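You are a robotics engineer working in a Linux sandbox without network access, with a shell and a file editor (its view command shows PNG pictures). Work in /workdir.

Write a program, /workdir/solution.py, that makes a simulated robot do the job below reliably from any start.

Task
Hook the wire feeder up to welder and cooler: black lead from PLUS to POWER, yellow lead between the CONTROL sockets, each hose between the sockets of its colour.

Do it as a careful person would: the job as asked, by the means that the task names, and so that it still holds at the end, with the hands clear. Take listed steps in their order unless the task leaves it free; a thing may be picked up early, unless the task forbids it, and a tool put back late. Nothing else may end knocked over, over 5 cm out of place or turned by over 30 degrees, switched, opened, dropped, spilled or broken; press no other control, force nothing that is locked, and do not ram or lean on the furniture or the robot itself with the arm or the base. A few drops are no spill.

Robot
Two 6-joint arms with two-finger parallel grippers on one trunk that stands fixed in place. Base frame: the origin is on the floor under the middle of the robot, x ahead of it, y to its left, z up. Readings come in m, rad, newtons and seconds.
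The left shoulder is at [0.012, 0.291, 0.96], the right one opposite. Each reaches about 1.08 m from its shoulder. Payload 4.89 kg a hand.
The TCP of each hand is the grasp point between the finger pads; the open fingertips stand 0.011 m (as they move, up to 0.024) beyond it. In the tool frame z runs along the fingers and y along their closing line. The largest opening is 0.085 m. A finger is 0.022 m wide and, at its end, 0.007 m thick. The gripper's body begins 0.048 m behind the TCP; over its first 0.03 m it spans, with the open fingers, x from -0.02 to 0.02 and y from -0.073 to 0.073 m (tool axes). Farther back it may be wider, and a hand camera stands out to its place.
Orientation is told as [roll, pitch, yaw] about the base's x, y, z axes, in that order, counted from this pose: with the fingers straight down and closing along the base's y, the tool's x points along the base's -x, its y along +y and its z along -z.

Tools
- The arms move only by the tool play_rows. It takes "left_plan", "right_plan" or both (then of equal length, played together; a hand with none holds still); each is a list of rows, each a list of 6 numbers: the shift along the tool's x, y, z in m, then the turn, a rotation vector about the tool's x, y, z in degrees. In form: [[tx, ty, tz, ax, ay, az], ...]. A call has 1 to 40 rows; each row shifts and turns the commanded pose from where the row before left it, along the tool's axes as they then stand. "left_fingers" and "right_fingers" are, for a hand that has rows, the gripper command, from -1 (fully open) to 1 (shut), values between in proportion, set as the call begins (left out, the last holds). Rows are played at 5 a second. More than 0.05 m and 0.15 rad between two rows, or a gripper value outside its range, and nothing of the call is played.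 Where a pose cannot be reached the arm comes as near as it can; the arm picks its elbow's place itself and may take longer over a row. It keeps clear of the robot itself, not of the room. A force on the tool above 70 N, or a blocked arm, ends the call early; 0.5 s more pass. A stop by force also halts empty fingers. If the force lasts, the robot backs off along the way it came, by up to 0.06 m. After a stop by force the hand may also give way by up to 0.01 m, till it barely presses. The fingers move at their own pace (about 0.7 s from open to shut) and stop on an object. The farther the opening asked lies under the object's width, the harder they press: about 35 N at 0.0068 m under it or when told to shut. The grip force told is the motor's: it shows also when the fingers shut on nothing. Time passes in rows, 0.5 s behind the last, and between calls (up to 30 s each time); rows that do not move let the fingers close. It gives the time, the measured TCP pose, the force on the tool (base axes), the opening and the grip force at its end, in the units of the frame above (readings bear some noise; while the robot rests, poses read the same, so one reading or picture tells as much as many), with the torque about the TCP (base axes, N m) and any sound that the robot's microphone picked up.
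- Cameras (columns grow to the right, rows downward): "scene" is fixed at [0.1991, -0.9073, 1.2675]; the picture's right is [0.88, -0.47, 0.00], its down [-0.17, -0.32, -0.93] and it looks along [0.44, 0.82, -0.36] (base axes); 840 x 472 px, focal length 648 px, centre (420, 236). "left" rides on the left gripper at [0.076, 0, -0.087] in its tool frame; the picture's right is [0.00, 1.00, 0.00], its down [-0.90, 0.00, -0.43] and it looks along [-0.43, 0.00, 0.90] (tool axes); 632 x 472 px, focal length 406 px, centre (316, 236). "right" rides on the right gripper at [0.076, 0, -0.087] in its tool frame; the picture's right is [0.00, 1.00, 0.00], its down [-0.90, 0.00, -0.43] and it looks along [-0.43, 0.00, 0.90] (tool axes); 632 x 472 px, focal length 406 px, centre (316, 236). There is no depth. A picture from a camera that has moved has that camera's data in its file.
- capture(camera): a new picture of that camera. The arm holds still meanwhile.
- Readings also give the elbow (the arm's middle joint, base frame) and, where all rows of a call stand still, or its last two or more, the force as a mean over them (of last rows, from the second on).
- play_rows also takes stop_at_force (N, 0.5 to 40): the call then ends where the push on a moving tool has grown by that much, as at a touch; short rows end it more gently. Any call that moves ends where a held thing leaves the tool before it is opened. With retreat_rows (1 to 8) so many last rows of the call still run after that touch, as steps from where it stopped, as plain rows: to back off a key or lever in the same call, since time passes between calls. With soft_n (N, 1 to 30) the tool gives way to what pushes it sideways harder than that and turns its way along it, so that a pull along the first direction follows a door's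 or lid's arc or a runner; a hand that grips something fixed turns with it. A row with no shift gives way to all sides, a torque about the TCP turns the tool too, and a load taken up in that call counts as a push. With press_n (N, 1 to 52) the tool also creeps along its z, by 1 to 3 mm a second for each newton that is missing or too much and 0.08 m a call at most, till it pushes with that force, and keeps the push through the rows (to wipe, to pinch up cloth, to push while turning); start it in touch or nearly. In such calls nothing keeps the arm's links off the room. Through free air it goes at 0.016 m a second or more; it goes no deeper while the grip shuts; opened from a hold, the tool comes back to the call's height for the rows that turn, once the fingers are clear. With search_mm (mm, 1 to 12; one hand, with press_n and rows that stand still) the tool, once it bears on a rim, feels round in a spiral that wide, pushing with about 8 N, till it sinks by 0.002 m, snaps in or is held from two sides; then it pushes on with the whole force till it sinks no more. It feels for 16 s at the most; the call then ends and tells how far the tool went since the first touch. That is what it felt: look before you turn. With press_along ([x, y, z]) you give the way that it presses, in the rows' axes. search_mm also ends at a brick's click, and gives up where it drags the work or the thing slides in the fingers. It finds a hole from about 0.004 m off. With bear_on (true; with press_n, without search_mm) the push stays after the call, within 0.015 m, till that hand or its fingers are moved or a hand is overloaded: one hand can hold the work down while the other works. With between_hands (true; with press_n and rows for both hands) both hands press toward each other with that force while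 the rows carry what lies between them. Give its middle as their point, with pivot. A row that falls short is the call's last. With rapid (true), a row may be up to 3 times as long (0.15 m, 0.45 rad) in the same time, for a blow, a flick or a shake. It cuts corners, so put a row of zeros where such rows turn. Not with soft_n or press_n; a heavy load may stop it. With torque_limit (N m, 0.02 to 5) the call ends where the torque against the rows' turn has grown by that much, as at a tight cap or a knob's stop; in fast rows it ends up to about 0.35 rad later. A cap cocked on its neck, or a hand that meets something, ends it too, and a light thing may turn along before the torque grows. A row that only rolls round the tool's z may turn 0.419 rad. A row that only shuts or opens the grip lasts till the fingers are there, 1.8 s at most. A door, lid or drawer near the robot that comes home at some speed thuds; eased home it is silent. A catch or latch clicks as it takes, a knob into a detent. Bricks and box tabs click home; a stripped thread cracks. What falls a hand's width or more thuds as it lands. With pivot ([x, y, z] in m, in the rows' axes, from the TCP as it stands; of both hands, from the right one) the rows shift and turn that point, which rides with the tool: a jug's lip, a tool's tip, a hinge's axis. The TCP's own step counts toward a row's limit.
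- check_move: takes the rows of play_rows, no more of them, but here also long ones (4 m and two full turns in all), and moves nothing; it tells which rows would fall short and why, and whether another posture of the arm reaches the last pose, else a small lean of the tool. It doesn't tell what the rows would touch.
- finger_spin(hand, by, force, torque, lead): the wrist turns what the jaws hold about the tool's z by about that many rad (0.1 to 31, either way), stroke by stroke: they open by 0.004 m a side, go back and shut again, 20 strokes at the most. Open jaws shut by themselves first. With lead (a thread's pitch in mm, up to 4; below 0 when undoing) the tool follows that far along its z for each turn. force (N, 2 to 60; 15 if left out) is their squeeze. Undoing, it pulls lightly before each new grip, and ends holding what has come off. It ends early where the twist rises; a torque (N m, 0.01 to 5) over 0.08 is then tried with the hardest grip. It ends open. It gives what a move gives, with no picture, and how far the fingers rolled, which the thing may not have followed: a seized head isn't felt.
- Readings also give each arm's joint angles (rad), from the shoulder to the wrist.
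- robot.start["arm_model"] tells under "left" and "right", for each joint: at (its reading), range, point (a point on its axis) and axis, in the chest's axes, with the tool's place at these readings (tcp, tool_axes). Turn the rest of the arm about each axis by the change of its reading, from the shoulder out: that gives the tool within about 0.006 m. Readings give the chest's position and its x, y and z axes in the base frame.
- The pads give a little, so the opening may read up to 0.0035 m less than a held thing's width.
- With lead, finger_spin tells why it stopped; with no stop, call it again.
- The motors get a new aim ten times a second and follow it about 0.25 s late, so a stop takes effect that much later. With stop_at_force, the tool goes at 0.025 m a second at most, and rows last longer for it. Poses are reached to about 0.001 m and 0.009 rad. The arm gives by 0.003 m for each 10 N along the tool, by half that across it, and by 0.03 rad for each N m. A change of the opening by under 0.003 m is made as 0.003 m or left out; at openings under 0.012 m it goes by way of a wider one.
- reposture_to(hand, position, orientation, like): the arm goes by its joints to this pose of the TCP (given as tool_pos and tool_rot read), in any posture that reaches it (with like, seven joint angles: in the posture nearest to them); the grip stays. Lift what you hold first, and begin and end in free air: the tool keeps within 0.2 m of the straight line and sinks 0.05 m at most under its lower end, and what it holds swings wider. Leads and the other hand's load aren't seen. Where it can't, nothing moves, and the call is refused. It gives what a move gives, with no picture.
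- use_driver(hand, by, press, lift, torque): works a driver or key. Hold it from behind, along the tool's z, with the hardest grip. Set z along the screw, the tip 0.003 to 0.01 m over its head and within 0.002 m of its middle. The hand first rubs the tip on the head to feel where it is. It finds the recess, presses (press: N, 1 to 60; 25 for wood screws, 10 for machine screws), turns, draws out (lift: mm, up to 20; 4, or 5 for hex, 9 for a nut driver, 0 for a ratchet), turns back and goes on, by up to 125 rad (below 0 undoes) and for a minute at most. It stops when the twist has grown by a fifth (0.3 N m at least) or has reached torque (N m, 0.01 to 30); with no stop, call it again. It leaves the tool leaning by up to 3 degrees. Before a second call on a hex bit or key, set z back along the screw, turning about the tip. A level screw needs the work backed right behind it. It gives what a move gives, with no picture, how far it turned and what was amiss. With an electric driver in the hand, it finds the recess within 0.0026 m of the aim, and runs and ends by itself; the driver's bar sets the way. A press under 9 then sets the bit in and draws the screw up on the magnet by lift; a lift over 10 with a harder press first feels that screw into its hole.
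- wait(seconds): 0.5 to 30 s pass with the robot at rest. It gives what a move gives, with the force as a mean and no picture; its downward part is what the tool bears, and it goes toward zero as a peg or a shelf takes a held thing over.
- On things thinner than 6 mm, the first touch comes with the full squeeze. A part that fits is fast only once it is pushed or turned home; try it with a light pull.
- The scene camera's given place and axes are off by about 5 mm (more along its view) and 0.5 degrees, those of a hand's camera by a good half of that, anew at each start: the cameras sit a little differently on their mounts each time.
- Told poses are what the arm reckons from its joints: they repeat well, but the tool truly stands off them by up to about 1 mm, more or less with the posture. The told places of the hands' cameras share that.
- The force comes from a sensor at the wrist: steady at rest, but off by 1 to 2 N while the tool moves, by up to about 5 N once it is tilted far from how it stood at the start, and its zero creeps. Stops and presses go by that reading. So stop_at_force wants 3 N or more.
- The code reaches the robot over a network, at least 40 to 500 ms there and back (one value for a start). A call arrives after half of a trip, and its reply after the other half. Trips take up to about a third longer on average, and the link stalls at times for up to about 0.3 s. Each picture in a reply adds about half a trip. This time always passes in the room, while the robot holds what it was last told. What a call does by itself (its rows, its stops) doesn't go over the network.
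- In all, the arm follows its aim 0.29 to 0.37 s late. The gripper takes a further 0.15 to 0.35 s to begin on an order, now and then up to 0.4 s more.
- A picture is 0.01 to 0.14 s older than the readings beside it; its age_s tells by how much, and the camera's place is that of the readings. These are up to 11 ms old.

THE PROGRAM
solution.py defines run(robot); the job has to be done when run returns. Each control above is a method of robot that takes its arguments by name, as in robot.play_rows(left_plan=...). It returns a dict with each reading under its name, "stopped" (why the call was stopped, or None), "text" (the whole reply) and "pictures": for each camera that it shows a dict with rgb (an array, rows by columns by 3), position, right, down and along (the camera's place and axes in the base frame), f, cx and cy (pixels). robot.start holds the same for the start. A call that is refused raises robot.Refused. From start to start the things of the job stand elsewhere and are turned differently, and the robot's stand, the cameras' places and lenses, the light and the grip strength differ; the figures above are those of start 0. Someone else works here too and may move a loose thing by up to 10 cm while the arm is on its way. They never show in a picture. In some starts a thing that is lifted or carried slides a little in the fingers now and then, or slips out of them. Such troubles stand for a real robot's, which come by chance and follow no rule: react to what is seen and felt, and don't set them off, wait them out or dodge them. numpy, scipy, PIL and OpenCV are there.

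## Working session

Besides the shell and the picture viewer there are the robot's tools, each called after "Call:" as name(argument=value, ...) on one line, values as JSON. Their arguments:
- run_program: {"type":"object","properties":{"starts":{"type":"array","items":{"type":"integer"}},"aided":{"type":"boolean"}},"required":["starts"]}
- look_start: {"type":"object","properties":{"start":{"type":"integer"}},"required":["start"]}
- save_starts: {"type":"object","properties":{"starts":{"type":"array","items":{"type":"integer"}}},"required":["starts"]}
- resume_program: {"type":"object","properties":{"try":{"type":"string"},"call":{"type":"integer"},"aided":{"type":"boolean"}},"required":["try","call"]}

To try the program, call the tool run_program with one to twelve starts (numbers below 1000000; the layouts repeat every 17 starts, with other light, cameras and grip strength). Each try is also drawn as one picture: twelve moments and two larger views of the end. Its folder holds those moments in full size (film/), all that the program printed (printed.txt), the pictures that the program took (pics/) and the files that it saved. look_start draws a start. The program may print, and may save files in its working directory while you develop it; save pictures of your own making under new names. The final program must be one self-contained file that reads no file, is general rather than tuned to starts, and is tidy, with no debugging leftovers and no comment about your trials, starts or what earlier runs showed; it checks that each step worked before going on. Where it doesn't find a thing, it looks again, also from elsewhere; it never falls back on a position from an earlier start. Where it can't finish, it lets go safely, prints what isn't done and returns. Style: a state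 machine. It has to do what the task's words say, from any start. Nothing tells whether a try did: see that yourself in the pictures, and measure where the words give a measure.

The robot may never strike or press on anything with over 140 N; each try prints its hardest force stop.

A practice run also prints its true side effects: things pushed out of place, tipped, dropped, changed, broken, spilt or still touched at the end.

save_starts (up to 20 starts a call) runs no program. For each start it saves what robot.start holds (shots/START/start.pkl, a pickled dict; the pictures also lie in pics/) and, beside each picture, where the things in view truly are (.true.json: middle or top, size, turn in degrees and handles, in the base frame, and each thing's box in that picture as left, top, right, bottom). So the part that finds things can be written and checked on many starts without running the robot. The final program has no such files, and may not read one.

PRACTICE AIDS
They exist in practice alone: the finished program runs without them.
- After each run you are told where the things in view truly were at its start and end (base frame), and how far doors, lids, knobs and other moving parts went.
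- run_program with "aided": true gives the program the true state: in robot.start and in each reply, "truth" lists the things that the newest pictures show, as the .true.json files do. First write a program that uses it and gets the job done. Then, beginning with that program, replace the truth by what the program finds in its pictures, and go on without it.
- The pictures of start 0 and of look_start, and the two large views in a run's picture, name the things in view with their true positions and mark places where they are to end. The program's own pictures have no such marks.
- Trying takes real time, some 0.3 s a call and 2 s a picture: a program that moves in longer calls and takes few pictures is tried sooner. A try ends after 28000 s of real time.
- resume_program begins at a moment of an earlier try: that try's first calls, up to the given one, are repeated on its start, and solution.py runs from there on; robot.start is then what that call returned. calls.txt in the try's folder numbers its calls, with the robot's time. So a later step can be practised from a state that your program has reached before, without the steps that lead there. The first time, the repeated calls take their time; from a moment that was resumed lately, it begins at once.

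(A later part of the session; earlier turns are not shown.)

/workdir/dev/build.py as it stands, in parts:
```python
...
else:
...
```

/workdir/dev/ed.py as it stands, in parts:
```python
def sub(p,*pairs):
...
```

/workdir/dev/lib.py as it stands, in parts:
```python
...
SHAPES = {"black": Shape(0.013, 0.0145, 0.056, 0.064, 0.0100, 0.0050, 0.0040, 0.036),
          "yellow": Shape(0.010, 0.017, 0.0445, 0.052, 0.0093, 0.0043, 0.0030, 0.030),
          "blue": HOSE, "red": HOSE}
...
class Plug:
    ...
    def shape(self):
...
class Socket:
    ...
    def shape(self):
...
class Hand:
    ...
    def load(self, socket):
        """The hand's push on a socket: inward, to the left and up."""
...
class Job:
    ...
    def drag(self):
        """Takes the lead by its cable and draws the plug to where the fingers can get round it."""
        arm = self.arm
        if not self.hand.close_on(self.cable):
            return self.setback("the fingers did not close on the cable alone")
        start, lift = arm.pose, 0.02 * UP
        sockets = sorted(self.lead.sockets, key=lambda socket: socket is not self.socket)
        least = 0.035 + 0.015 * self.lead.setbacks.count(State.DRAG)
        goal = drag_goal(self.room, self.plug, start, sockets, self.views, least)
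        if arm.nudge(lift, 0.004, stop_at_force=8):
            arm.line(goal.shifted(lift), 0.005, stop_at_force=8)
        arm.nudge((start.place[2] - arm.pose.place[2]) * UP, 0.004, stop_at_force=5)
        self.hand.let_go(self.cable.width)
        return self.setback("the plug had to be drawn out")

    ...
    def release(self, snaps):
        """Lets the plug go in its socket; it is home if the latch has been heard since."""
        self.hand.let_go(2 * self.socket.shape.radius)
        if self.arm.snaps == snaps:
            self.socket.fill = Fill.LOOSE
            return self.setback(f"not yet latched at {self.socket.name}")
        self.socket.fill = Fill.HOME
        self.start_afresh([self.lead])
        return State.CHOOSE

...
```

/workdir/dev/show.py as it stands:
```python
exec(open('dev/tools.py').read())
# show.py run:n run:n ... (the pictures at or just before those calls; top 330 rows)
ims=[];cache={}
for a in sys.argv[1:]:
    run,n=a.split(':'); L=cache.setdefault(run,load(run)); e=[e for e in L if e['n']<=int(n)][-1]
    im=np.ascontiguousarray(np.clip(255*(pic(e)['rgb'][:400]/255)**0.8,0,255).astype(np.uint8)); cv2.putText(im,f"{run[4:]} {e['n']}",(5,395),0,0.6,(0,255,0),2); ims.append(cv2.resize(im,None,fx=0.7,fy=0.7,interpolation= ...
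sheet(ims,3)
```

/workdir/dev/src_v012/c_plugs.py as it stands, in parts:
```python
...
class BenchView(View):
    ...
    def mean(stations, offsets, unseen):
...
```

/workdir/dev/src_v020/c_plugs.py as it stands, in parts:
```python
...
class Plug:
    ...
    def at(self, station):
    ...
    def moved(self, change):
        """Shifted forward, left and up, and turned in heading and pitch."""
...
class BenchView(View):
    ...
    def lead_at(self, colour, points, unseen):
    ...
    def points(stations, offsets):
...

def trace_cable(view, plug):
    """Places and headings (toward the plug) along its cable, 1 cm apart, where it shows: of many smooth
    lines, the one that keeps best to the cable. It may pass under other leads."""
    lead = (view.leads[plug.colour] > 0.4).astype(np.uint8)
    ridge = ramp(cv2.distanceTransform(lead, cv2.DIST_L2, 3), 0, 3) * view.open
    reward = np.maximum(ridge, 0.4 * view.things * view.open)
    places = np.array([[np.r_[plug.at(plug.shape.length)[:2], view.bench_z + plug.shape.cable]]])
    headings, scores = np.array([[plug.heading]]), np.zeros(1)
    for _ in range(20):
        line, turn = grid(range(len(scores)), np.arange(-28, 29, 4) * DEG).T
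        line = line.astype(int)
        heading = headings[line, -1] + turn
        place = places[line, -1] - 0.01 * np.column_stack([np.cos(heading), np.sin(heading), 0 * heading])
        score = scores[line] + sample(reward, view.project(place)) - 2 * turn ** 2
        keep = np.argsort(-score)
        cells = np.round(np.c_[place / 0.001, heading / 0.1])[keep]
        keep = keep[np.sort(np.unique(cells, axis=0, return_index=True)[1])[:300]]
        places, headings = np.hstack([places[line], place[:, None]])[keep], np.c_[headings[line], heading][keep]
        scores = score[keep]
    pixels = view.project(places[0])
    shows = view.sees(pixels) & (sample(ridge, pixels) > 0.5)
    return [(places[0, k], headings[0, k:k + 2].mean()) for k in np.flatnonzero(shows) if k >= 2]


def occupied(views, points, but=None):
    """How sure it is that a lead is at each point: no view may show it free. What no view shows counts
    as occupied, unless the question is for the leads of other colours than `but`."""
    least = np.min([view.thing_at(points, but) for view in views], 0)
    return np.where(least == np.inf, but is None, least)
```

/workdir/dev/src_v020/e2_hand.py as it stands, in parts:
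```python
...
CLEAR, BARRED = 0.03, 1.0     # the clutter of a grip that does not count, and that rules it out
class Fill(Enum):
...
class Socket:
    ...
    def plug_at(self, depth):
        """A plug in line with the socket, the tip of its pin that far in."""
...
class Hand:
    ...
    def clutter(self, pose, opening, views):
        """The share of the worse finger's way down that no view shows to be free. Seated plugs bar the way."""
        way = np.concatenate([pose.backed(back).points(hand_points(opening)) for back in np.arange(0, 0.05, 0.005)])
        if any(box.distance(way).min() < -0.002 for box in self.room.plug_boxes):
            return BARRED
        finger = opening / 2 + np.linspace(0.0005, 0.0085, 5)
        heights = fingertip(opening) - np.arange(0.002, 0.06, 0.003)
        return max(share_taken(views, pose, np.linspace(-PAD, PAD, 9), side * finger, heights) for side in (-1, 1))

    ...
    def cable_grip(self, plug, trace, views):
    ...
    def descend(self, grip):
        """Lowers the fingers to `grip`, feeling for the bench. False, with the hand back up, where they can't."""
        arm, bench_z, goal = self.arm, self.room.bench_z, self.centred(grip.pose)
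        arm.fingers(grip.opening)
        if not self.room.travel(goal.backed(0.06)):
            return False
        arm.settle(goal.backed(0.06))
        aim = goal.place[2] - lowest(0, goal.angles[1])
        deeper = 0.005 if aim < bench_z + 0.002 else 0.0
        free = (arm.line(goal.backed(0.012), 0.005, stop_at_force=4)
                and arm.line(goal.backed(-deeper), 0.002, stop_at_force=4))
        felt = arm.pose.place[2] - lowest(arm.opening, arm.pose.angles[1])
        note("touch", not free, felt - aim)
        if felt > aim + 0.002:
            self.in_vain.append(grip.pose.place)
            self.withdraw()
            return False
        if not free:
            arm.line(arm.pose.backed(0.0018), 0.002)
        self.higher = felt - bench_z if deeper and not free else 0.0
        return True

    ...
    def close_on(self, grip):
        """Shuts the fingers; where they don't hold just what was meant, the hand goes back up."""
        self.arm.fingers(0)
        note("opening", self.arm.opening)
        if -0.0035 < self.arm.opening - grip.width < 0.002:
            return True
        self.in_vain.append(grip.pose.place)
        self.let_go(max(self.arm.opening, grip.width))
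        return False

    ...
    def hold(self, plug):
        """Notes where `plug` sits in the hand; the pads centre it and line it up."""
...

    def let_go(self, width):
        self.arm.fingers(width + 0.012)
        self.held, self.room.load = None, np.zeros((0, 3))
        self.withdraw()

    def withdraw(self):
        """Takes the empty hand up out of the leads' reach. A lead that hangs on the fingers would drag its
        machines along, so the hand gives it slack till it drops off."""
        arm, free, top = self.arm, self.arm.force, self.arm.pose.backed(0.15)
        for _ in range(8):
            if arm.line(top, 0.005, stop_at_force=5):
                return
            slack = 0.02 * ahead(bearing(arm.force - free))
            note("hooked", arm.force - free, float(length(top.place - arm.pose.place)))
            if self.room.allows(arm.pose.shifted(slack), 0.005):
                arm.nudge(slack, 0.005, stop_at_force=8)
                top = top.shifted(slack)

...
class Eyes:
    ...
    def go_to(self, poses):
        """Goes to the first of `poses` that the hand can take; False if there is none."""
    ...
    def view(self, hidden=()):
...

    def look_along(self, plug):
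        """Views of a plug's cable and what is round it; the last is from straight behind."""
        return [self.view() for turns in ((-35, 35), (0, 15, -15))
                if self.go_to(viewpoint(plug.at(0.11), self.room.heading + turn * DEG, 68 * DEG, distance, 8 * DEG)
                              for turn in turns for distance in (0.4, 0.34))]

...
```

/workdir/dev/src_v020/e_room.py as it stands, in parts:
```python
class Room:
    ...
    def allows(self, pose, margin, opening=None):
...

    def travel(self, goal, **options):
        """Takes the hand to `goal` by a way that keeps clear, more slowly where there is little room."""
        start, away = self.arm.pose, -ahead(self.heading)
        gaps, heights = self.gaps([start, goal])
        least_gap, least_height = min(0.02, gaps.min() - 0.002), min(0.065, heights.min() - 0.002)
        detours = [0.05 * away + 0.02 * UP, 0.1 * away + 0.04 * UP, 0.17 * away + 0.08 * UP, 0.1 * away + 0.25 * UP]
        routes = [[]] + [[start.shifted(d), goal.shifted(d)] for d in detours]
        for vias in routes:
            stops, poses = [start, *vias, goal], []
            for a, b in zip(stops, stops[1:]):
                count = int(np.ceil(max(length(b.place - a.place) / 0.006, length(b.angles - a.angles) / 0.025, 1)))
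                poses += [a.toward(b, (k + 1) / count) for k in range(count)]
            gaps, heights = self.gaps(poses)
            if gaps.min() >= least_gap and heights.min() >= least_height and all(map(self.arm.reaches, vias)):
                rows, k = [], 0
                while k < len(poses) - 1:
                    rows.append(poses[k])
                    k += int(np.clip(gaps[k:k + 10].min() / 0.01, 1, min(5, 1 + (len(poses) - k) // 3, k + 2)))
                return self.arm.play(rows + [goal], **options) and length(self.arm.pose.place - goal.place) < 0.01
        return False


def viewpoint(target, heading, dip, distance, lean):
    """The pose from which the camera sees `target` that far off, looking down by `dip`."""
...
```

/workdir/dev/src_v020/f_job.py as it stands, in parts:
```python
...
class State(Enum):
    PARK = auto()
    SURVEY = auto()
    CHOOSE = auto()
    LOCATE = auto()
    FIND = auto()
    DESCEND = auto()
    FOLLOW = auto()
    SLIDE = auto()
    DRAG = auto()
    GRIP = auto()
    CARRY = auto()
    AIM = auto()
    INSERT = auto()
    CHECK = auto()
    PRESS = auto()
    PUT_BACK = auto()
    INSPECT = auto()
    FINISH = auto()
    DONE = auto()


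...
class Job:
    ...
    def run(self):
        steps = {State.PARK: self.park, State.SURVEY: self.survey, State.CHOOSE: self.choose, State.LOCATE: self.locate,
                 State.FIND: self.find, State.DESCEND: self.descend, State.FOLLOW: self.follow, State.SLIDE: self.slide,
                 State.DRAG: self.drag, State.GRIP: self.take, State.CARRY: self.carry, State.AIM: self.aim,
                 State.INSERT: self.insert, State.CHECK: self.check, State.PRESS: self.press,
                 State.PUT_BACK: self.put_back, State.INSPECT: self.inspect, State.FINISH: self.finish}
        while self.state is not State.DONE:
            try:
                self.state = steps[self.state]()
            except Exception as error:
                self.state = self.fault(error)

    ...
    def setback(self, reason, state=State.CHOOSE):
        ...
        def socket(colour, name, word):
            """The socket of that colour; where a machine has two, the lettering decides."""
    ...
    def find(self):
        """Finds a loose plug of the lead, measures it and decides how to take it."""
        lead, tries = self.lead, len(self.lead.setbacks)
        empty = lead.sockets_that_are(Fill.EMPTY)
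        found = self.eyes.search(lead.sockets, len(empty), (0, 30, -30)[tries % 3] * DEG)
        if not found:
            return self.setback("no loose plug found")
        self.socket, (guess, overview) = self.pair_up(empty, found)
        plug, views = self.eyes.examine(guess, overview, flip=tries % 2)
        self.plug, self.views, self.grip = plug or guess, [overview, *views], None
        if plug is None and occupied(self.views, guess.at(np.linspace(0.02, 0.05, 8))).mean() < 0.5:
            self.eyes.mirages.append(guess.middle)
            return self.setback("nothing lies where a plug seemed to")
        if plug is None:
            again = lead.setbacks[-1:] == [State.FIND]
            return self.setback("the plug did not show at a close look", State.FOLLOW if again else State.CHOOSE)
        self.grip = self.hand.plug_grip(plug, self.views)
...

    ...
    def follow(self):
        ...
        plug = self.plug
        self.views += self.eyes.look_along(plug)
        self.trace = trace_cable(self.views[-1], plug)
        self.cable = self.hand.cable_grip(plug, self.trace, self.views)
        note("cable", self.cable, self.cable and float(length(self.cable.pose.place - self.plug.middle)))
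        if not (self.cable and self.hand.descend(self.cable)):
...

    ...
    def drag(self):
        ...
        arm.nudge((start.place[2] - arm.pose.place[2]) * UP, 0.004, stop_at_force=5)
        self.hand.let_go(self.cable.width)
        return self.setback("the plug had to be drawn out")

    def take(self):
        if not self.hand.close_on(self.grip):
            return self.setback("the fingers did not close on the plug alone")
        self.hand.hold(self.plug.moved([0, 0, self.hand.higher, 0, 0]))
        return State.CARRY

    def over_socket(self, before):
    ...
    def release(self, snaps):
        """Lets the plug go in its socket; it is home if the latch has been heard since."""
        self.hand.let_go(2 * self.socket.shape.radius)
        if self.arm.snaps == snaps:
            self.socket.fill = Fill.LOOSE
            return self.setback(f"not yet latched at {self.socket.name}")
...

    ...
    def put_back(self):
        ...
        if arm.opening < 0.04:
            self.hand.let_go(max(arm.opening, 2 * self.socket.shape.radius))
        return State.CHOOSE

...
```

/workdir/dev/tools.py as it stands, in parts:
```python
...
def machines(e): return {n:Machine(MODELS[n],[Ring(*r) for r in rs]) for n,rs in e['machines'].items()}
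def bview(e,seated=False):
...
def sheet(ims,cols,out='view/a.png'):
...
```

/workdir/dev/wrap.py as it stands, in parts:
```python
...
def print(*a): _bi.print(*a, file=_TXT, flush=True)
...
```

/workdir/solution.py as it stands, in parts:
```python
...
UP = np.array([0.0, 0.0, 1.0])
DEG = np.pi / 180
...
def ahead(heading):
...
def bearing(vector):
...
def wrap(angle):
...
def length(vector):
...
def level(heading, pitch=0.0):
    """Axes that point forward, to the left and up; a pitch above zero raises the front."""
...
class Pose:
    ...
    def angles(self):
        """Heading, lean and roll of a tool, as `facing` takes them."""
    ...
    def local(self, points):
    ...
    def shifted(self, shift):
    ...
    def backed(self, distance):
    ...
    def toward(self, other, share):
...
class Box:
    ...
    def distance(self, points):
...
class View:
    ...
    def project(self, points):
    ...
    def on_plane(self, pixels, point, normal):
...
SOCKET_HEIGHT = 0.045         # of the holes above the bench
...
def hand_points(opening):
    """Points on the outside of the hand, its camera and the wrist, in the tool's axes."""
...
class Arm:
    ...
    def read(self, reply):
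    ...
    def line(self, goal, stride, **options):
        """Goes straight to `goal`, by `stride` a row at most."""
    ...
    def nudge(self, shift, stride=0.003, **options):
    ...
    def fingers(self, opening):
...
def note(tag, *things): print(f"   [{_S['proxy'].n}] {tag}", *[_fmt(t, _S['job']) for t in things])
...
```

```bash
cd /workdir && for s in 53 54 56 59 61 62 63 64 65 66 67; do echo "-- $s: $(grep -E '^(black|yellow|red|blue) (lead|hose):' runs/020_start$s/log.txt | sed -E 's/ (lead|hose):/:/; s/the plug had to be drawn out/drag/; s/not yet latched at/unlatched/' | tr '\n' ';')"; grep -hE "hooked|LEANT|left the tool|thud|Trace" runs/020_start$s/log.txt | cut -c1-140; grep -h " away " runs/020_start$s/log.txt | awk '$3>6.4' ; done; grep -h "socket" runs/020_start*/log.txt | grep "\] socket" | awk '{print $3,$4,$5}' | sort -k3 -n | head -8; grep -h locate runs/020_start*/log.txt | grep -v "t=" | awk '{print $4}' | sort -n | uniq -c | tail -5
```

```text
-- 53: red: unlatched feeder OUT;blue: unlatched feeder IN;
   [323] away 6.6 104.9
-- 54: 
   [170] away 8.0 -174.1
-- 56: 
   [165] away 6.6 -88.6
-- 59: red: drag;blue: no place to take the cable;
   [130] away 9.5 56.2
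   [329] away 10.8 -91.8
   [395] away 11.1 134.6
-- 61: yellow: drag;yellow: a finger landed on something;yellow: drag;yellow: the pin did not go in;yellow: unlatched feeder CONTROL;red: unlatched feeder OUT;blue: drag;
   [220] away 10.5 119.2
   [283] away 11.5 -108.9
   [500] away 10.4 142.6
   [542] away 9.9 48.0
-- 62: red: unlatched feeder OUT;blue: unlatched cooler SUPPLY;blue: unlatched cooler SUPPLY;
   [424] away 9.9 -145.7
-- 63: red: unlatched feeder OUT;blue: drag;blue: drag;
   [442] hooked [-2.2, 1.5, -4.6] 65.9
   [444] hooked [-0.4, 0.7, -6.8] 30.9
   [446] hooked [0.7, -1.2, -9.3] 20.3
   [420] away 11.1 69.7
-- 64: yellow: unlatched welder CONTROL;yellow: a finger landed on something;yellow: drag;red: unlatched feeder OUT;
   [238] stop: None heard: thud 
-- 65: yellow: drag;
   [188] stop: None heard: thud 
-- 66: yellow: drag;yellow: the fingers did not close on the plug alone;yellow: drag;yellow: drag;yellow: drag;red: unlatched feeder OUT;blue: drag;
   [178] stop: None heard: thud 
   [266] stop: None heard: thud 
   [312] away 8.1 -99.8
-- 67: red: unlatched feeder OUT;
   [126] away 11.5 17.5
   [169] away 6.6 121.9
feeder OUT -5.5
feeder OUT -5.2
feeder IN -4.9
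cooler SUPPLY -4.7
feeder CONTROL -4.7
feeder OUT -4.5
feeder OUT -4.4
feeder OUT -4.3
     56 0.4
     30 0.5
     10 0.6
      3 0.7
      6 0.8
```

```bash
cd /workdir && for s in 64 65 66; do echo "-- $s"; grep -B6 "thud" runs/020_start$s/log.txt | cut -c1-130; done; echo; grep -l thud runs/0*/log.txt; echo; sed -n '/^\[4[23][0-9]\]/,/^\[45[0-9]\]/p' runs/020_start63/log.txt | cut -c1-130 | head -30; ls runs/020_start65 runs/020_start65/film
```

```text
-- 64
   [230] touch True -0.7
[231] t=479 follow -> DRAG
   [232] opening 5.0
   [232] drag 1000.0 [-72.5, -34.3] [-100.0, 20.0, 0.0] 440.2
yellow lead: the plug had to be drawn out
[237] t=499 drag -> CHOOSE
   [238] stop: None heard: thud 
-- 65
   [180] touch True -0.1
[181] t=399 follow -> DRAG
   [182] opening 4.8
   [182] drag 1000.0 [-49.1, 28.5] [-80.0, -20.0, 0.0] 239.5
yellow lead: the plug had to be drawn out
[187] t=420 drag -> CHOOSE
   [188] stop: None heard: thud 
-- 66
   [170] touch True -0.9
[171] t=324 follow -> DRAG
   [172] opening 5.0
   [172] drag 1000.0 [-47.1, 12.4] [-150.0, 10.0, 0.0] 374.5
yellow lead: the plug had to be drawn out
[177] t=346 drag -> CHOOSE
   [178] stop: None heard: thud 
--
   [258] touch True -0.7
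[259] t=511 follow -> DRAG
   [260] opening 5.0
   [260] drag 1000.0 [-116.9, -26.8] [-80.0, 20.0, 0.0] 649.7
yellow lead: the plug had to be drawn out
[265] t=530 drag -> CHOOSE
   [266] stop: None heard: thud 

runs/010_start15/log.txt
runs/012_start46/log.txt
runs/012_start48/log.txt
runs/012_start49/log.txt
runs/020_start58/log.txt
runs/020_start64/log.txt
runs/020_start65/log.txt
runs/020_start66/log.txt

[420] t=788 take -> CARRY
   [420] away 11.1 69.7
[423] t=796 carry -> AIM
   [424] hold sc 0.94 d [0.0, -0.4, -0.3] dp 0.1  sc 0.96 d [2.2, -0.4, -2.0] dp 2.8 
   [424] roll [42.1, 18.1, 0.0] -0.9 [59.3, 36.3, 14.5]
[429] t=806 aim -> INSERT
   [432] push 1.8 [4.1, -0.6, -1.2] [-0.1, 0.2]
   [433] push 3.9 [5.1, -0.9, -1.1] [0.2, 0.8]
   [434] push 6.2 [4.2, -1.0, -1.5] [-0.1, 0.5]
   [435] push 7.3 [5.8, -1.0, -0.8] [-0.0, 0.6]
   [436] push 8.1 [9.2, 0.1, -1.1] [0.2, 0.8]
   [437] push 8.3 [10.1, 0.1, -1.1] [0.2, 0.8]
   [438] push 11.3 [12.2, -1.2, -0.7] [-0.0, 0.7]
   [439] stop: None heard: snap 
   [439] push 13.6 [12.8, -0.9, -1.0] [0.1, 0.8]
   [440] push 13.4 [2.6, 1.6, 0.8] [0.2, 0.7]
   [442] hooked [-2.2, 1.5, -4.6] 65.9
   [444] hooked [-0.4, 0.7, -6.8] 30.9
   [446] hooked [0.7, -1.2, -9.3] 20.3
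[448] t=841 insert -> CHOOSE
   [451] locate 3 0.4
   [453] locate 4 0.5
   [455] locate 2 0.3
   [459] socket cooler RETURN -2.1 red sc 1.00 at [-20, 0, 46] c.RETURN h 0 p 1 
   [463] socket cooler SUPPLY -0.8 blue sc 1.00 at [-19, 0, 46] c.SUPPLY h -1 p 0 
   [467] socket feeder OUT -0.5 red sc 1.00 at [-18, 0, 45] f.OUT h 0 p 0 
   [471] socket feeder IN -0.7 blue sc 1.00 at [-19, -1, 46] f.IN h 1 p -0 
   [475] socket feeder CONTROL -0.8 yellow sc 1.00 at [-21, 0, 46] f.CONTROL h -0 p 0 
   [479] socket feeder POWER 0.4 black sc 1.00 at [-23, 0, 45] f.POWER h 0 p 1 
   [483] socket welder CONTROL -0.5 yellow sc 1.00 at [-20, 0, 45] w.CONTROL h 0 p 0 
runs/020_start65:
calls.txt
film
film.png
log.pkl
log.txt
pics
printed.txt
solution.py

runs/020_start65/film:
00_0s.png
01_43s.png
02_74s.png
03_117s.png
04_171s.png
05_247s.png
06_313s.png
07_444s.png
08_612s.png
09_801s.png
10_890s.png
11_1008s.png
```

```bash
cd /workdir && for r in 010_start15 012_start46 012_start48 012_start49; do echo "-- $r"; grep -B2 "thud" runs/$r/log.txt | cut -c1-130; done; python3 - <<'E'
import pickle
L=pickle.load(open('runs/020_start63/log.pkl','rb'))
print([(e['n'],e['state']) for e in L if 330<e['n']<465])
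E
sed -n '/^\[33[0-9]\]/,/^\[420\]/p' runs/020_start63/log.txt | grep -v "locate\|push\|touch\|opening" | cut -c1-130 | tail -32
```

```text
-- 010_start15
yellow lead: the plug lay hemmed in
[203] t=414 free -> CHOOSE
   [204] stop: None heard: thud 
-- 012_start46
red hose: the plug had to be drawn out
[1964] t=4263 drag -> CHOOSE
   [1966] stop: None heard: thud 
--
   [2106] opening 16.0
[2106] t=4565 take -> CARRY
   [2107] stop: stopped in row 16 (right hand): the held thing left the tool; the comm heard: thud 
-- 012_start48
yellow lead: the plug had to be drawn out
[159] t=311 drag -> CHOOSE
   [160] stop: None heard: thud 
-- 012_start49
yellow lead: the plug had to be drawn out
[177] t=325 drag -> CHOOSE
   [178] stop: None heard: thud 
[(331, 'locate'), (333, 'find'), (335, 'find'), (337, 'find'), (339, 'follow'), (341, 'follow'), (358, 'locate'), (360, 'locate'), (362, 'find'), (364, 'find'), (366, 'find'), (375, 'aim'), (396, 'locate'), (398, 'locate'), (400, 'find'), (402, 'find'), (404, 'find'), (406, 'follow'), (408, 'follow'), (424, 'aim'), (451, 'inspect'), (453, 'inspect'), (455, 'inspect'), (457, 'inspect'), (459, 'inspect'), (461, 'inspect'), (463, 'inspect')]
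   [333] pair_up feeder IN; blue sc 0.89 at [-135, 80, 8] c.SUPPLY h -17 p -0 
   [337] likeness 0.89417994 blue sc 0.78 at [-136, 80, 8] c.SUPPLY h -18 p -0 
   [337] plug_grip grip open 28 lean 18 clutter 1.23
[337] t=632 find -> FOLLOW
   [341] cable grip open 13 lean 6 clutter 0.02 45.8
[349] t=653 follow -> DRAG
   [350] drag 1000.0 [-131.8, -87.0] [20.0, 60.0, 0.0] 161.9
blue hose: the plug had to be drawn out
[355] t=671 drag -> CHOOSE
   [362] search blue sc 1.00 at [-108, -22, 8] f.IN h 2 p -0 ; blue sc 0.85 at [-164, -21, 8] c.SUPPLY h -24 p -0 
   [362] pair_up feeder IN; blue sc 1.00 at [-108, -22, 8] f.IN h 2 p -0 
   [366] likeness 1.0 blue sc 1.00 at [-108, -22, 8] f.IN h 2 p 0 
   [366] plug_grip grip open 28 lean 18 clutter 0.00
[366] t=688 find -> DESCEND
[371] t=699 descend -> GRIP
[372] t=700 take -> CARRY
   [372] away 1.0 167.1
[374] t=706 carry -> AIM
   [375] hold sc 0.99 d [-0.3, 0.6, -0.5] dp 0.3  sc 1.00 d [0.7, 0.6, -1.2] dp 1.9 
   [375] roll [41.0, 18.0, 0.0] -0.5 [55.6, 32.6, 10.8]
[380] t=716 aim -> INSERT
   [390] stop: None heard: snap 
[393] t=742 insert -> CHOOSE
   [400] search blue sc 0.87 at [-157, -9, 8] c.SUPPLY h -54 p -0 
   [400] pair_up cooler SUPPLY; blue sc 0.87 at [-157, -9, 8] c.SUPPLY h -54 p -0 
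   [404] likeness 0.816799 blue sc 0.74 at [-158, -9, 8] c.SUPPLY h -52 p 0 
   [404] plug_grip grip open 28 lean 18 clutter 0.68
[404] t=759 find -> FOLLOW
   [408] cable grip open 13 lean 22 clutter 0.03 71.9
[416] t=780 follow -> SLIDE
[419] t=786 slide -> GRIP
[420] t=788 take -> CARRY
```

```bash
cd /workdir && python3 dev/show.py 020_start63:333 020_start63:400 020_start63:408 020_start63:424 020_start63:453 020_start63:455 && python3 - <<'E'
import cv2,glob,numpy as np
a=cv2.imread('view/a.png'); f=sorted(glob.glob('runs/020_start63/film/*.png')); print(f[-3:])
b=np.hstack([cv2.resize(cv2.imread(x),(a.shape[1]//2,int(a.shape[1]//2*472/840))) for x in f[-2:]])
cv2.imwrite('view/a.png',np.vstack([a[:,:b.shape[1]],b]))
E
```

```text
['runs/020_start63/film/09_710s.png', 'runs/020_start63/film/10_832s.png', 'runs/020_start63/film/11_928s.png']
```

View /workdir/view/a.png

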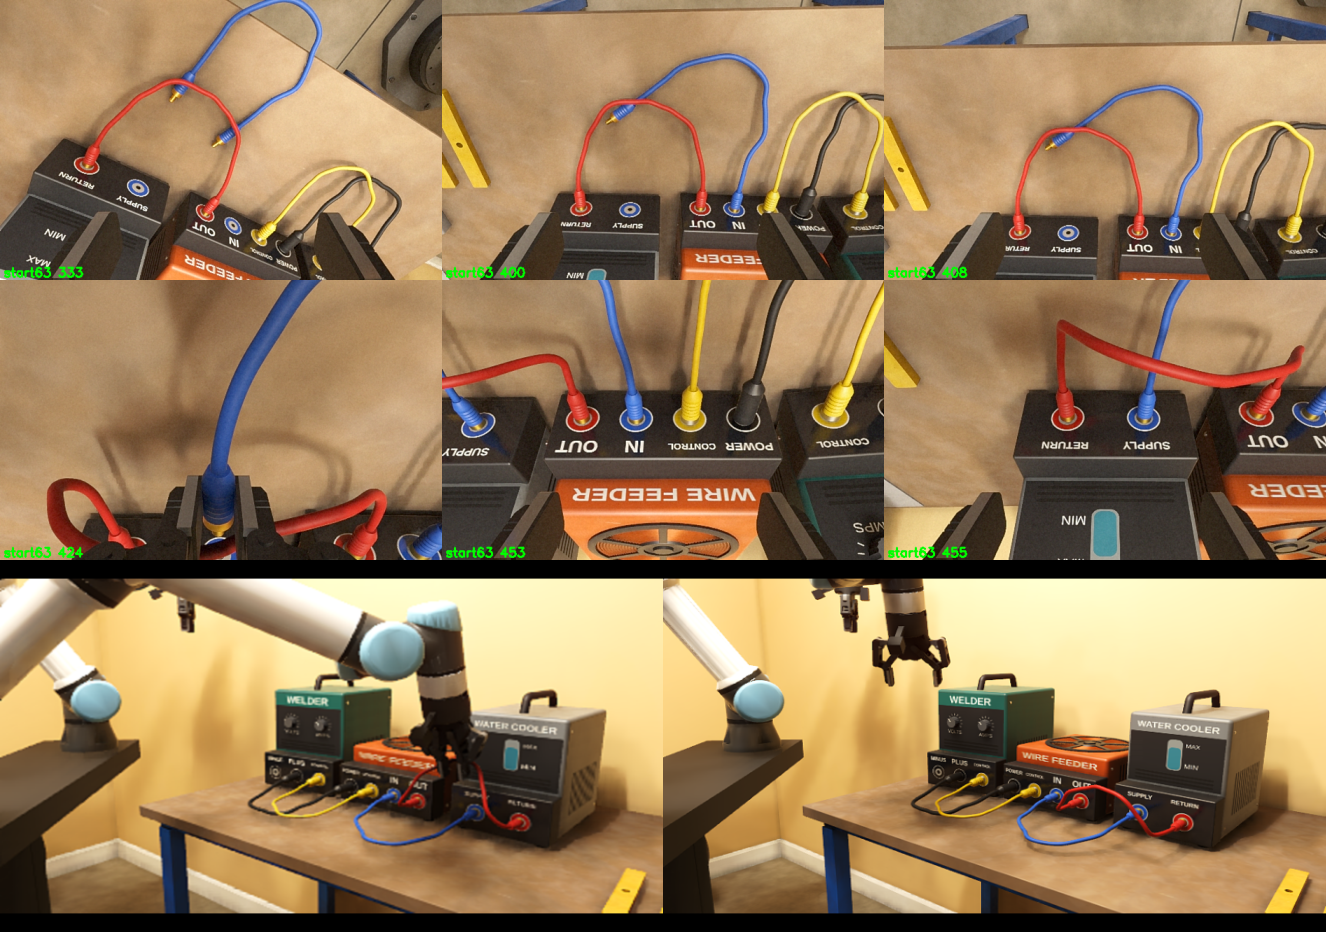

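```bash
cd /workdir && cat dev/ed.py && python3 - <<'E'
exec(open('dev/ed.py').read())
sub('src/e_room.py','''    def travel(self, goal, **options):''','''    def spares_plugs(self, pose, opening):
        """Whether the hand at `pose`, and on its way up from there, keeps off the seated plugs."""
        way = np.concatenate([pose.backed(back).points(hand_points(opening)) for back in np.arange(0, 0.05, 0.005)])
        return all(box.distance(way).min() >= -0.002 for box in self.plug_boxes)

    def travel(self, goal, **options):''')
sub('src/e2_hand.py','''        way = np.concatenate([pose.backed(back).points(hand_points(opening)) for back in np.arange(0, 0.05, 0.005)])
        if any(box.distance(way).min() < -0.002 for box in self.room.plug_boxes):
            return BARRED
''','''        if not self.room.spares_plugs(pose, opening):
            return BARRED
''',
'''                self.in_vain.append(grip.pose.place)
                self.let_go(grip.width)
''','''                self.in_vain.append(grip.pose.place)
                self.leave_on_bench(grip.width)
''',
'''        self.let_go(max(self.arm.opening, grip.width))
''','''        self.leave_on_bench(max(self.arm.opening, grip.width))
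''',
'''    def let_go(self, width):
        self.arm.fingers(width + 0.012)
        self.held, self.room.load = None, np.zeros((0, 3))
        self.withdraw()
''','''    def let_go(self, width):
        self.arm.fingers(width + 0.012)
        self.held, self.room.load = None, np.zeros((0, 3))

    def leave_on_bench(self, width):
        """Lets go and takes the hand up. A twisted lead stays wedged between fingers that are barely open,
        so they open as wide as there is room for while they are still low."""
        arm, room = self.arm, self.room
        self.let_go(width)
        arm.line(arm.pose.backed(0.012), 0.004, stop_at_force=5)
        for opening in (0.07, 0.055, 0.04):
            if room.allows(arm.pose, 0.003, opening) and room.spares_plugs(arm.pose, opening):
                arm.fingers(opening)
                break
        note("shed", arm.opening)
        self.withdraw()
''',
'''    def look_along(self, plug):
        """Views of a plug's cable and what is round it; the last is from straight behind."""
        return [self.view() for turns in ((-35, 35), (0, 15, -15))
                if self.go_to(viewpoint(plug.at(0.11), self.room.heading + turn * DEG, 68 * DEG, distance, 8 * DEG)
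''','''    def look_round(self, spot):
        """Views of what lies round a spot on the bench; the last is from straight before the machines."""
        return [self.view() for turns in ((-35, 35), (0, 15, -15))
                if self.go_to(viewpoint(spot, self.room.heading + turn * DEG, 68 * DEG, distance, 8 * DEG)
''')
sub('src/c_plugs.py','''def trace_cable(view, plug):''','''def trace_cable(view, plug, steps):''',
'''    places = np.array([[np.r_[plug.at(plug.shape.length)[:2], view.bench_z + plug.shape.cable]]])
''','''    neck = view.project(plug.at([[plug.shape.length]]))
    places = view.on_plane(neck, (view.bench_z + plug.shape.cable) * UP, UP)
''','for _ in range(20):\n        line, turn','for _ in range(steps):\n        line, turn')
sub('src/f_job.py','''    DRAG = auto()
''','''    DRAG = auto()
    HAUL = auto()
''',
'''                 State.DRAG: self.drag, State.GRIP: self.take, State.CARRY: self.carry, State.AIM: self.aim,
                 State.INSERT: self.insert, State.CHECK: self.check, State.PRESS: self.press,
''','''                 State.DRAG: self.drag, State.HAUL: self.haul, State.GRIP: self.take, State.CARRY: self.carry,
                 State.AIM: self.aim, State.INSERT: self.insert, State.CHECK: self.check, State.PRESS: self.press,
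''',
'''        if not found:
            return self.setback("no loose plug found")
''','''        lost = len(empty) == 1 and lead.setbacks[-1:] == [State.FIND]
        if not found:
            return self.setback("no loose plug found", State.HAUL if lost else State.CHOOSE)
''',
'''        self.plug, self.views, self.grip = plug or guess, [overview, *views], None
''','''        self.plug, self.views, self.grip, self.cable = plug or guess, [overview, *views], None, None
''',
'''            return self.setback("nothing lies where a plug seemed to")
''','''            return self.setback("nothing lies where a plug seemed to", State.HAUL if lost else State.CHOOSE)
''',
'''        self.views += self.eyes.look_along(plug)
        self.trace = trace_cable(self.views[-1], plug)
''','''        self.views += self.eyes.look_round(plug.at(0.11))
        self.trace = trace_cable(self.views[-1], plug, 20)
''',
'''        self.hand.let_go(self.cable.width)
        return self.setback("the plug had to be drawn out")

    def take(self):
        if not self.hand.close_on(self.grip):
            return self.setback("the fingers did not close on the plug alone")
        self.hand.hold(self.plug.moved([0, 0, self.hand.higher, 0, 0]))
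        return State.CARRY
''','''        self.hand.leave_on_bench(self.cable.width)
        return self.setback("the plug had to be drawn out")

    def haul(self):
        """An end that shows nowhere may hang over the bench's edge. Follows the cable from the seated end
        as far as it lies on the bench, lifts it there and lays the rest down along the machines."""
        arm, hand = self.arm, self.hand
        seated, empty = sorted(self.lead.sockets, key=lambda socket: socket.fill is Fill.EMPTY)
        plug, foot = seated.plug_at(seated.shape.pin), seated.pose.shifted(-SOCKET_HEIGHT * UP)
        views = self.eyes.look_round(foot.points(np.array([-0.22, 0, 0])))
        trace = [(place, heading) for place, heading in trace_cable(views[-1], plug, 30)[:10:-1]
                 if all(view.lead_at(plug.colour, place[None], 1) > 0.5 for view in views)][2:]
        cable = hand.cable_grip(plug, trace, views)
        note("cable", cable, cable and foot.local(cable.pose.place) * 1000)
        if not (cable and hand.descend(cable) and hand.close_on(cable)):
            return self.setback("no place to take the cable")
        place, heading = min(trace, key=lambda point: length(point[0] - cable.pose.place))
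        side, start = np.sign(foot.local(empty.centre)[1]), arm.pose
        stance = wrap(start.angles[0] - foot.angles[0] * 0 - seated.heading)
        turned = np.clip(stance + wrap(seated.heading - side * 80 * DEG - heading), -100 * DEG, 100 * DEG)
        goal = Pose(start.place + (foot.points(np.array([-0.18, side * 0.06, 0])) - place) * [1, 1, 0],
                    level(turned - stance) @ start.axes)
        way = [start.toward(goal, 0.3).shifted(0.08 * UP), goal.shifted(0.15 * UP)]
        for pose in way:
            if not (self.room.allows(pose, 0.01) and arm.line(pose, 0.005, stop_at_force=8)):
                break
        arm.nudge((start.place[2] - arm.pose.place[2]) * UP, 0.005, stop_at_force=5)
        hand.leave_on_bench(cable.width)
        return self.setback("the loose end had to be fetched back")

    def take(self):
        """Grips the plug. After a slide it is drawn back the way the fingers came, from under what they shoved."""
        arm = self.arm
        if not self.hand.close_on(self.grip):
            return self.setback("the fingers did not close on the plug alone")
        self.hand.hold(self.plug.moved([0, 0, self.hand.higher, 0, 0]))
        if self.cable:
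            back = 0.055 * ahead(bearing(self.cable.pose.place - self.plug.middle)) + 0.004 * UP
            if self.room.allows(arm.pose.shifted(back), 0.005):
                arm.nudge(back, 0.005, stop_at_force=8)
        return State.CARRY
'''.replace(" - foot.angles[0] * 0",""),
'''        self.hand.let_go(2 * self.socket.shape.radius)
        if self.arm.snaps''','''        self.hand.let_go(2 * self.socket.shape.radius)
        self.hand.withdraw()
        if self.arm.snaps''',
'''            self.hand.let_go(max(arm.opening, 2 * self.socket.shape.radius))
''','''            self.hand.leave_on_bench(max(arm.opening, 2 * self.socket.shape.radius))
''')
E
python3 dev/build.py final && python3 dev/lint.py solution.py; grep -n "let_go\|look_along\|trace_cable" src/*.py dev/t_*.py | cut -c1-120
```

```text
def sub(p,*pairs):
    p='/workdir/'+p; s=open(p).read()
    for a,b in zip(pairs[::2],pairs[1::2]):
        assert s.count(a)==1,(p,a,s.count(a))
        s=s.replace(a,b)
    open(p,'w').write(s)
1760 lines
undefined set()
once ['__matmul__']
stored never read set()
src/c_plugs.py:292:def trace_cable(view, plug, steps):
src/e2_hand.py:201:    def let_go(self, width):
src/e2_hand.py:209:        self.let_go(width)
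src/f_job.py:182:        self.trace = trace_cable(self.views[-1], plug, 20)
src/f_job.py:222:        trace = [(place, heading) for place, heading in trace_cable(views[-1], plug, 30)[:10:-1]
src/f_job.py:317:        self.hand.let_go(2 * self.socket.shape.radius)
dev/t_drag.py:9:            t=time.time(); tr=trace_cable(v,p); g=hand.cable_grip(p,tr,views)
dev/t_trace.py:10:            t=time.time(); tr=trace_cable(v,p); t=time.time()-t
```

```bash
cd /workdir && python3 - <<'E'
exec(open('dev/ed.py').read())
sub('src/f_job.py','view.lead_at(plug.colour, place[None], 1)','view.lead_at(plug.colour, place[None], 0)')
E
python3 dev/resume.py 020_start58 414
```

```text
1873 lines
```

Call:
resume_program(try="020_start58", call=414)

```text
start 58: the program ran to its end; ended at 1675 s after 469 calls; force stops 0; side effects: none; picture: runs/021_start58/film.png
truly, at the start (base frame, m): black lead middle [0.488, -0.034, 0.746]; black plug middle [0.467, 0.092, 0.75], turned -19.0 degrees; black plug middle [0.581, 0.053, 0.75], turned -19.0 degrees; yellow lead middle [0.616, -0.258, 0.744]; yellow plug middle [0.648, -0.136, 0.749], turned -43.0 degrees; yellow plug middle [0.735, -0.218, 0.749], turned -43.0 degrees; blue hose middle [0.666, -0.255, 0.747]; blue plug middle [0.708, -0.133, 0.748], turned -46.0 degrees; blue plug middle [0.789, -0.222, 0.748], turned -47.0 degrees; red hose middle [0.66, -0.379, 0.75]; red plug middle [0.677, -0.253, 0.75], turned -38.0 degrees; red plug middle [0.778, -0.326, 0.748], turned -37.0 degrees; welder middle [0.69, 0.206, 0.891], turned -45.0 degrees; wire feeder middle [0.856, 0.023, 0.808], turned -46.0 degrees
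truly, at the end (base frame, m): black lead middle [0.556, -0.04, 0.771]; black plug middle [0.583, 0.096, 0.785], turned -43.0 degrees; black plug middle [0.687, -0.024, 0.785], turned -47.0 degrees; yellow lead middle [0.605, -0.086, 0.779]; yellow plug middle [0.63, 0.052, 0.785], turned -42.0 degrees; yellow plug middle [0.727, -0.064, 0.786], turned -46.0 degrees; blue hose middle [0.597, -0.18, 0.758]; blue plug middle [0.77, -0.1, 0.785], turned -45.0 degrees; blue plug middle [0.501, -0.279, 0.641], turned -171.0 degrees; red hose middle [0.797, -0.276, 0.772]; red plug middle [0.81, -0.14, 0.786], turned -44.0 degrees; red plug middle [0.941, -0.263, 0.786], turned -50.0 degrees; welder middle [0.69, 0.206, 0.891], turned -45.0 degrees; wire feeder middle [0.856, 0.023, 0.808], turned -46.0 degrees
RESULT ['cooler SUPPLY'] blu:FIND blu:FIND blu:HAUL blu:FIND blu:FIND blu:HAUL blu:FIND blu:FIND blu:HAUL blu:FIND blu:FIND blu:HAUL blu:FIND blu:FIND blu:HAUL blu:FIND blu:FIND blu:HAUL blu:FIND blu:FIND blu:HAUL blu:FIND blu:FIND blu:HAUL blu:FIND blu:FIND blu:HAUL rounds 3 clock 1675
```

```bash
cd /workdir && grep -v locate runs/021_start58/log.txt | head -24 | cut -c1-150; python3 - <<'E'
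exec(open('dev/tools.py').read())
L=load('021_start58'); H=[e for e in L if e['state']=='haul'][:2]
views=[bview(e) for e in H]; e=H[-1]
n,c,ce,h,_=[q for q in e['plugged'] if q[0]=='feeder IN'][0]
sh=SHAPES[c]; plug=Plug(c,ce+(sh.pin-sh.grip)*ahead(h),h)
tr=trace_cable(views[-1],plug,30); P=np.array([p for p,_ in tr]); foot=Pose(ce-SOCKET_HEIGHT*UP,level(h))
for p in P: print(np.round(foot.local(p)*1e3)[:2],[round(float(v.lead_at(c,p[None],-1)[0]),1) for v in views],end='; ')
ims=[]
for v in views:
    im=np.ascontiguousarray(v.rgb.astype(np.uint8))
    for px in v.project(P): cv2.circle(im,tuple(np.round(px).astype(int).tolist()),2,(0,255,0),-1)
    ims.append(im)
sheet(ims,2)
E
```

```text
   [13] search blue sc 0.60 at [-317, -81, 8] c.SUPPLY h 5 p 0 
   [13] pair_up cooler SUPPLY; blue sc 0.60 at [-317, -81, 8] c.SUPPLY h 5 p 0 
   [17] likeness 0.3855231 blue sc 0.00 at [-343, -72, 51] c.SUPPLY h 3 p 35 
blue hose: nothing lies where a plug seemed to
[17] t=817 find -> CHOOSE
   [30] search blue sc 0.60 at [-153, 109, 8] f.IN h -28 p -0 
   [30] pair_up cooler SUPPLY; blue sc 0.60 at [-153, 109, 8] f.IN h -28 p -0 
   [34] likeness 0.13040967 blue sc 0.41 at [-168, 77, 45] f.IN h -40 p -7 
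blue hose: nothing lies where a plug seemed to
[34] t=848 find -> HAUL
   [38] cable None None
blue hose: no place to take the cable
[38] t=853 haul -> CHOOSE
   [51] search blue sc 0.60 at [-171, 112, 8] f.IN h 142 p -0 
   [51] pair_up cooler SUPPLY; blue sc 0.60 at [-171, 112, 8] f.IN h 142 p -0 
   [55] likeness 0.057388917 blue sc 0.44 at [-189, 88, 45] f.IN h 166 p -2 
blue hose: nothing lies where a plug seemed to
[55] t=884 find -> CHOOSE
   [68] search blue sc 0.53 at [-98, 76, 8] f.IN h 122 p 0 
   [68] pair_up cooler SUPPLY; blue sc 0.53 at [-98, 76, 8] f.IN h 122 p 0 
   [72] likeness 0.053029887 blue sc 0.10 at [-98, 72, 8] f.IN h 126 p -0 
blue hose: nothing lies where a plug seemed to
[72] t=919 find -> HAUL
   [76] cable None None
[-69.  28.] [0.0, 1.0]; [-74.  36.] [0.0, 1.0]; [-78.  45.] [0.0, 1.0]; [-84.  53.] [0.0, 1.0]; [-92.  59.] [0.0, 1.0]; [-127.   79.] [0.0, 1.0]; [-135.   85.] [0.0, 1.0]; [-143.   91.] [0.0, 1.0]; [-150.   98.] [0.0, 1.0]; [-159.  102.] [0.0, 1.0]; [-169.  104.] [0.0, 1.0]; [-179.  105.] [0.0, 1.0]; [-189.  107.] [0.0, 1.0]; [-199.  107.] [0.0, 1.0]; [-209.  107.] [0.0, 1.0]; [-219.  107.] [0.0, 1.0]; [-229.  105.] [0.0, 1.0]; [-239.  103.] [0.0, 1.0]; [-248.  100.] [0.3, 1.0]; [-258.   98.] [1.0, 1.0]; 
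```

View /workdir/view/a.png

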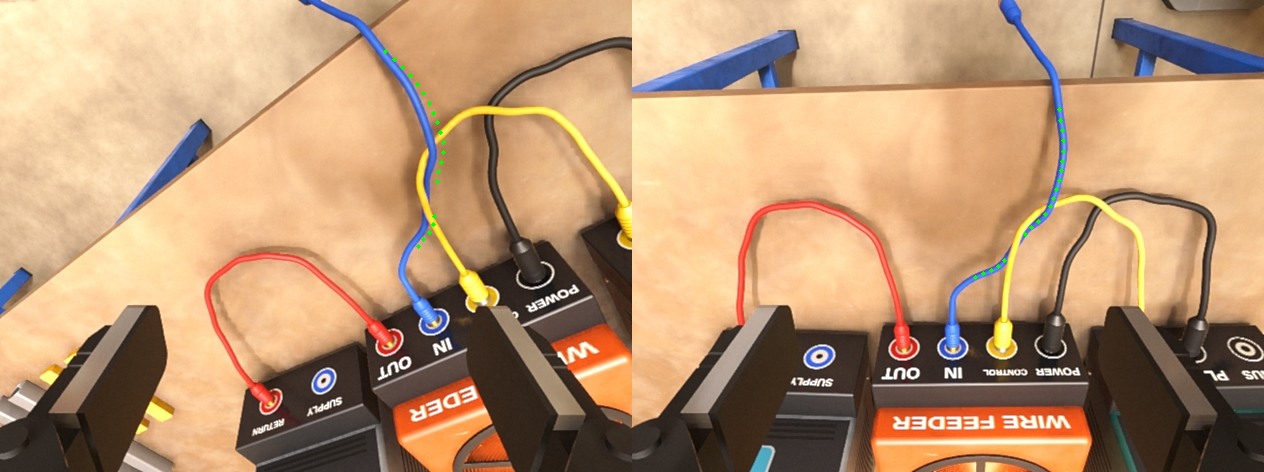

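```bash
cd /workdir && python3 - <<'E'
exec(open('dev/ed.py').read())
sub('src/c_plugs.py','''def occupied(views, points, but=None):''','''def low_stretch(views, colour, trace):
    """Of a cable traced in the last view, what the first shows on the bench or just over it."""
    stretch = []
    for place, heading in trace:
        ray = views[-1].place - place
        column = place + np.arange(0, 0.022, 0.002)[:, None] * ray / ray[2]
        shows = views[0].lead_at(colour, column, 0) > 0.5
        if shows.any():
            stretch.append((np.r_[column[shows, :2].mean(0), place[2]], heading))
    return stretch


def occupied(views, points, but=None):''')
sub('src/f_job.py','''        trace = [(place, heading) for place, heading in trace_cable(views[-1], plug, 30)[:10:-1]
                 if all(view.lead_at(plug.colour, place[None], 0) > 0.5 for view in views)][2:]
''','''        trace = low_stretch(views, plug.colour, trace_cable(views[-1], plug, 36)[:10:-1])[3:]
''')
E
python3 - <<'E'
exec(open('dev/tools.py').read())
L=load('021_start58'); HH=[e for e in L if e['state']=='haul']
for k in range(0,8,2):
    H=HH[k:k+2]; views=[bview(e) for e in H]; e=H[-1]
    n,c,ce,h,_=[q for q in e['plugged'] if q[0]=='feeder IN'][0]
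    sh=SHAPES[c]; plug=Plug(c,ce+(sh.pin-sh.grip)*ahead(h),h); foot=Pose(ce-SOCKET_HEIGHT*UP,level(h))
    tr=low_stretch(views,c,trace_cable(views[-1],plug,36)[:10:-1])
    print([np.round(foot.local(p)*1e3)[:2].astype(int).tolist() for p,_ in tr])
v=views[-1]; print(foot.local(v.on_plane(np.array([425,80.]),v.bench_z*UP,UP)))
E
```

```text
[[-287, 88], [-279, 91], [-270, 93], [-261, 96], [-253, 98], [-243, 100], [-235, 101], [-226, 101], [-218, 102]]
[[-296, 82], [-288, 87], [-280, 90], [-271, 92], [-262, 95], [-253, 97], [-245, 99], [-237, 101], [-228, 102], [-219, 101], [-210, 101]]
[[-286, 89], [-278, 91], [-269, 93], [-260, 95], [-251, 98], [-243, 100], [-234, 101], [-226, 101], [-216, 101]]
[[-287, 88], [-280, 90], [-271, 93], [-262, 95], [-253, 97], [-244, 99], [-235, 101], [-227, 101], [-218, 101], [-209, 101]]
[-0.28354361  0.09546283  0.00007496]
```

```bash
cd /workdir && python3 dev/resume.py 020_start58 414 "ROUNDS_ = 1; globals().update(ROUNDS=1)"
```

```text
1884 lines
```

Call:
resume_program(try="020_start58", call=414)

```text
start 58: the program ran to its end; ended at 1079 s after 137 calls; force stops 0; side effects: none; picture: runs/022_start58/film.png
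truly, at the start (base frame, m): black lead middle [0.488, -0.034, 0.746]; black plug middle [0.467, 0.092, 0.75], turned -19.0 degrees; black plug middle [0.581, 0.053, 0.75], turned -19.0 degrees; yellow lead middle [0.616, -0.258, 0.744]; yellow plug middle [0.648, -0.136, 0.749], turned -43.0 degrees; yellow plug middle [0.735, -0.218, 0.749], turned -43.0 degrees; blue hose middle [0.666, -0.255, 0.747]; blue plug middle [0.708, -0.133, 0.748], turned -46.0 degrees; blue plug middle [0.789, -0.222, 0.748], turned -47.0 degrees; red hose middle [0.66, -0.379, 0.75]; red plug middle [0.677, -0.253, 0.75], turned -38.0 degrees; red plug middle [0.778, -0.326, 0.748], turned -37.0 degrees; welder middle [0.69, 0.206, 0.891], turned -45.0 degrees; wire feeder middle [0.856, 0.023, 0.808], turned -46.0 degrees
truly, at the end (base frame, m): black lead middle [0.557, -0.04, 0.768]; black plug middle [0.583, 0.096, 0.785], turned -43.0 degrees; black plug middle [0.687, -0.024, 0.785], turned -47.0 degrees; yellow lead middle [0.621, -0.095, 0.775]; yellow plug middle [0.631, 0.052, 0.786], turned -42.0 degrees; yellow plug middle [0.728, -0.065, 0.787], turned -43.0 degrees; blue hose middle [0.738, -0.2, 0.778]; blue plug middle [0.77, -0.1, 0.785], turned -45.0 degrees; blue plug middle [0.888, -0.202, 0.786], turned -51.0 degrees; red hose middle [0.797, -0.277, 0.777]; red plug middle [0.81, -0.14, 0.786], turned -44.0 degrees; red plug middle [0.941, -0.263, 0.786], turned -50.0 degrees; welder middle [0.69, 0.206, 0.891], turned -45.0 degrees; wire feeder middle [0.856, 0.023, 0.808], turned -46.0 degrees
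RESULT [] blu:FIND blu:FIND blu:HAUL rounds 1 clock 1079
```

```bash
cd /workdir && grep -v "locate\|push" runs/022_start58/log.txt | tail -n +10 | cut -c1-150; python3 - <<'E'
import pickle
L=pickle.load(open('runs/022_start58/log.pkl','rb'))
print([(e['n'],e['state']) for e in L if 36<e['n']<100])
E
```

```text
[34] t=848 find -> HAUL
   [38] cable grip open 19 lean 6 clutter 0.00 [-273.1, 91.9, 25.4]
   [45] touch True -0.9
   [47] opening 5.9
   [53] shed 70.0
blue hose: the loose end had to be fetched back
[54] t=900 haul -> CHOOSE
   [61] search blue sc 0.99 at [-138, 30, 8] c.SUPPLY h -45 p -0 
   [61] pair_up cooler SUPPLY; blue sc 0.99 at [-138, 30, 8] c.SUPPLY h -45 p -0 
   [65] likeness 0.9711934 blue sc 1.00 at [-138, 29, 8] c.SUPPLY h -45 p 0 
   [65] plug_grip grip open 28 lean 18 clutter 0.00
[65] t=920 find -> DESCEND
   [69] touch True -0.8
[70] t=930 descend -> GRIP
   [71] opening 15.7
[71] t=932 take -> CARRY
   [71] away 11.1 4.6
[74] t=940 carry -> AIM
   [75] hold sc 0.91 d [0.3, 0.5, -0.1] dp -0.2  sc 0.99 d [3.1, 0.5, -2.1] dp 2.9 
   [75] roll [40.4, 18.5, 0.0] 0.5 [55.2, 32.2, 10.4]
[80] t=950 aim -> INSERT
   [87] stop: stopped in row 3 (right hand): it sank and bears again, or is held fro heard: None 
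   [88] search 7.6 [0.2, -0.5, 0.2]
   [92] stop: None heard: snap 
[96] t=993 insert -> CHOOSE
   [107] socket cooler RETURN -0.2 red sc 1.00 at [-18, 1, 45] c.RETURN h -1 p 0 
   [111] socket cooler SUPPLY -0.6 blue sc 1.00 at [-19, 1, 46] c.SUPPLY h -2 p -0 
   [115] socket feeder OUT -0.5 red sc 1.00 at [-18, 0, 46] f.OUT h 1 p 0 
   [119] socket feeder IN -0.4 blue sc 1.00 at [-18, 0, 45] f.IN h -0 p 1 
   [123] socket feeder CONTROL -1.7 yellow sc 1.00 at [-22, -1, 47] f.CONTROL h 3 p -2 
   [127] socket feeder POWER 0.5 black sc 1.00 at [-22, 1, 45] f.POWER h -1 p 1 
   [131] socket welder CONTROL -0.8 yellow sc 1.00 at [-21, -1, 45] w.CONTROL h 3 p 1 
   [135] socket welder PLUS 0.1 black sc 1.00 at [-23, -1, 46] w.PLUS h 1 p 4 
[135] t=1075 inspect -> FINISH
[137] t=1079 finish -> DONE
[(38, 'haul'), (57, 'locate'), (59, 'locate'), (61, 'find'), (63, 'find'), (65, 'find'), (75, 'aim'), (99, 'inspect')]
```

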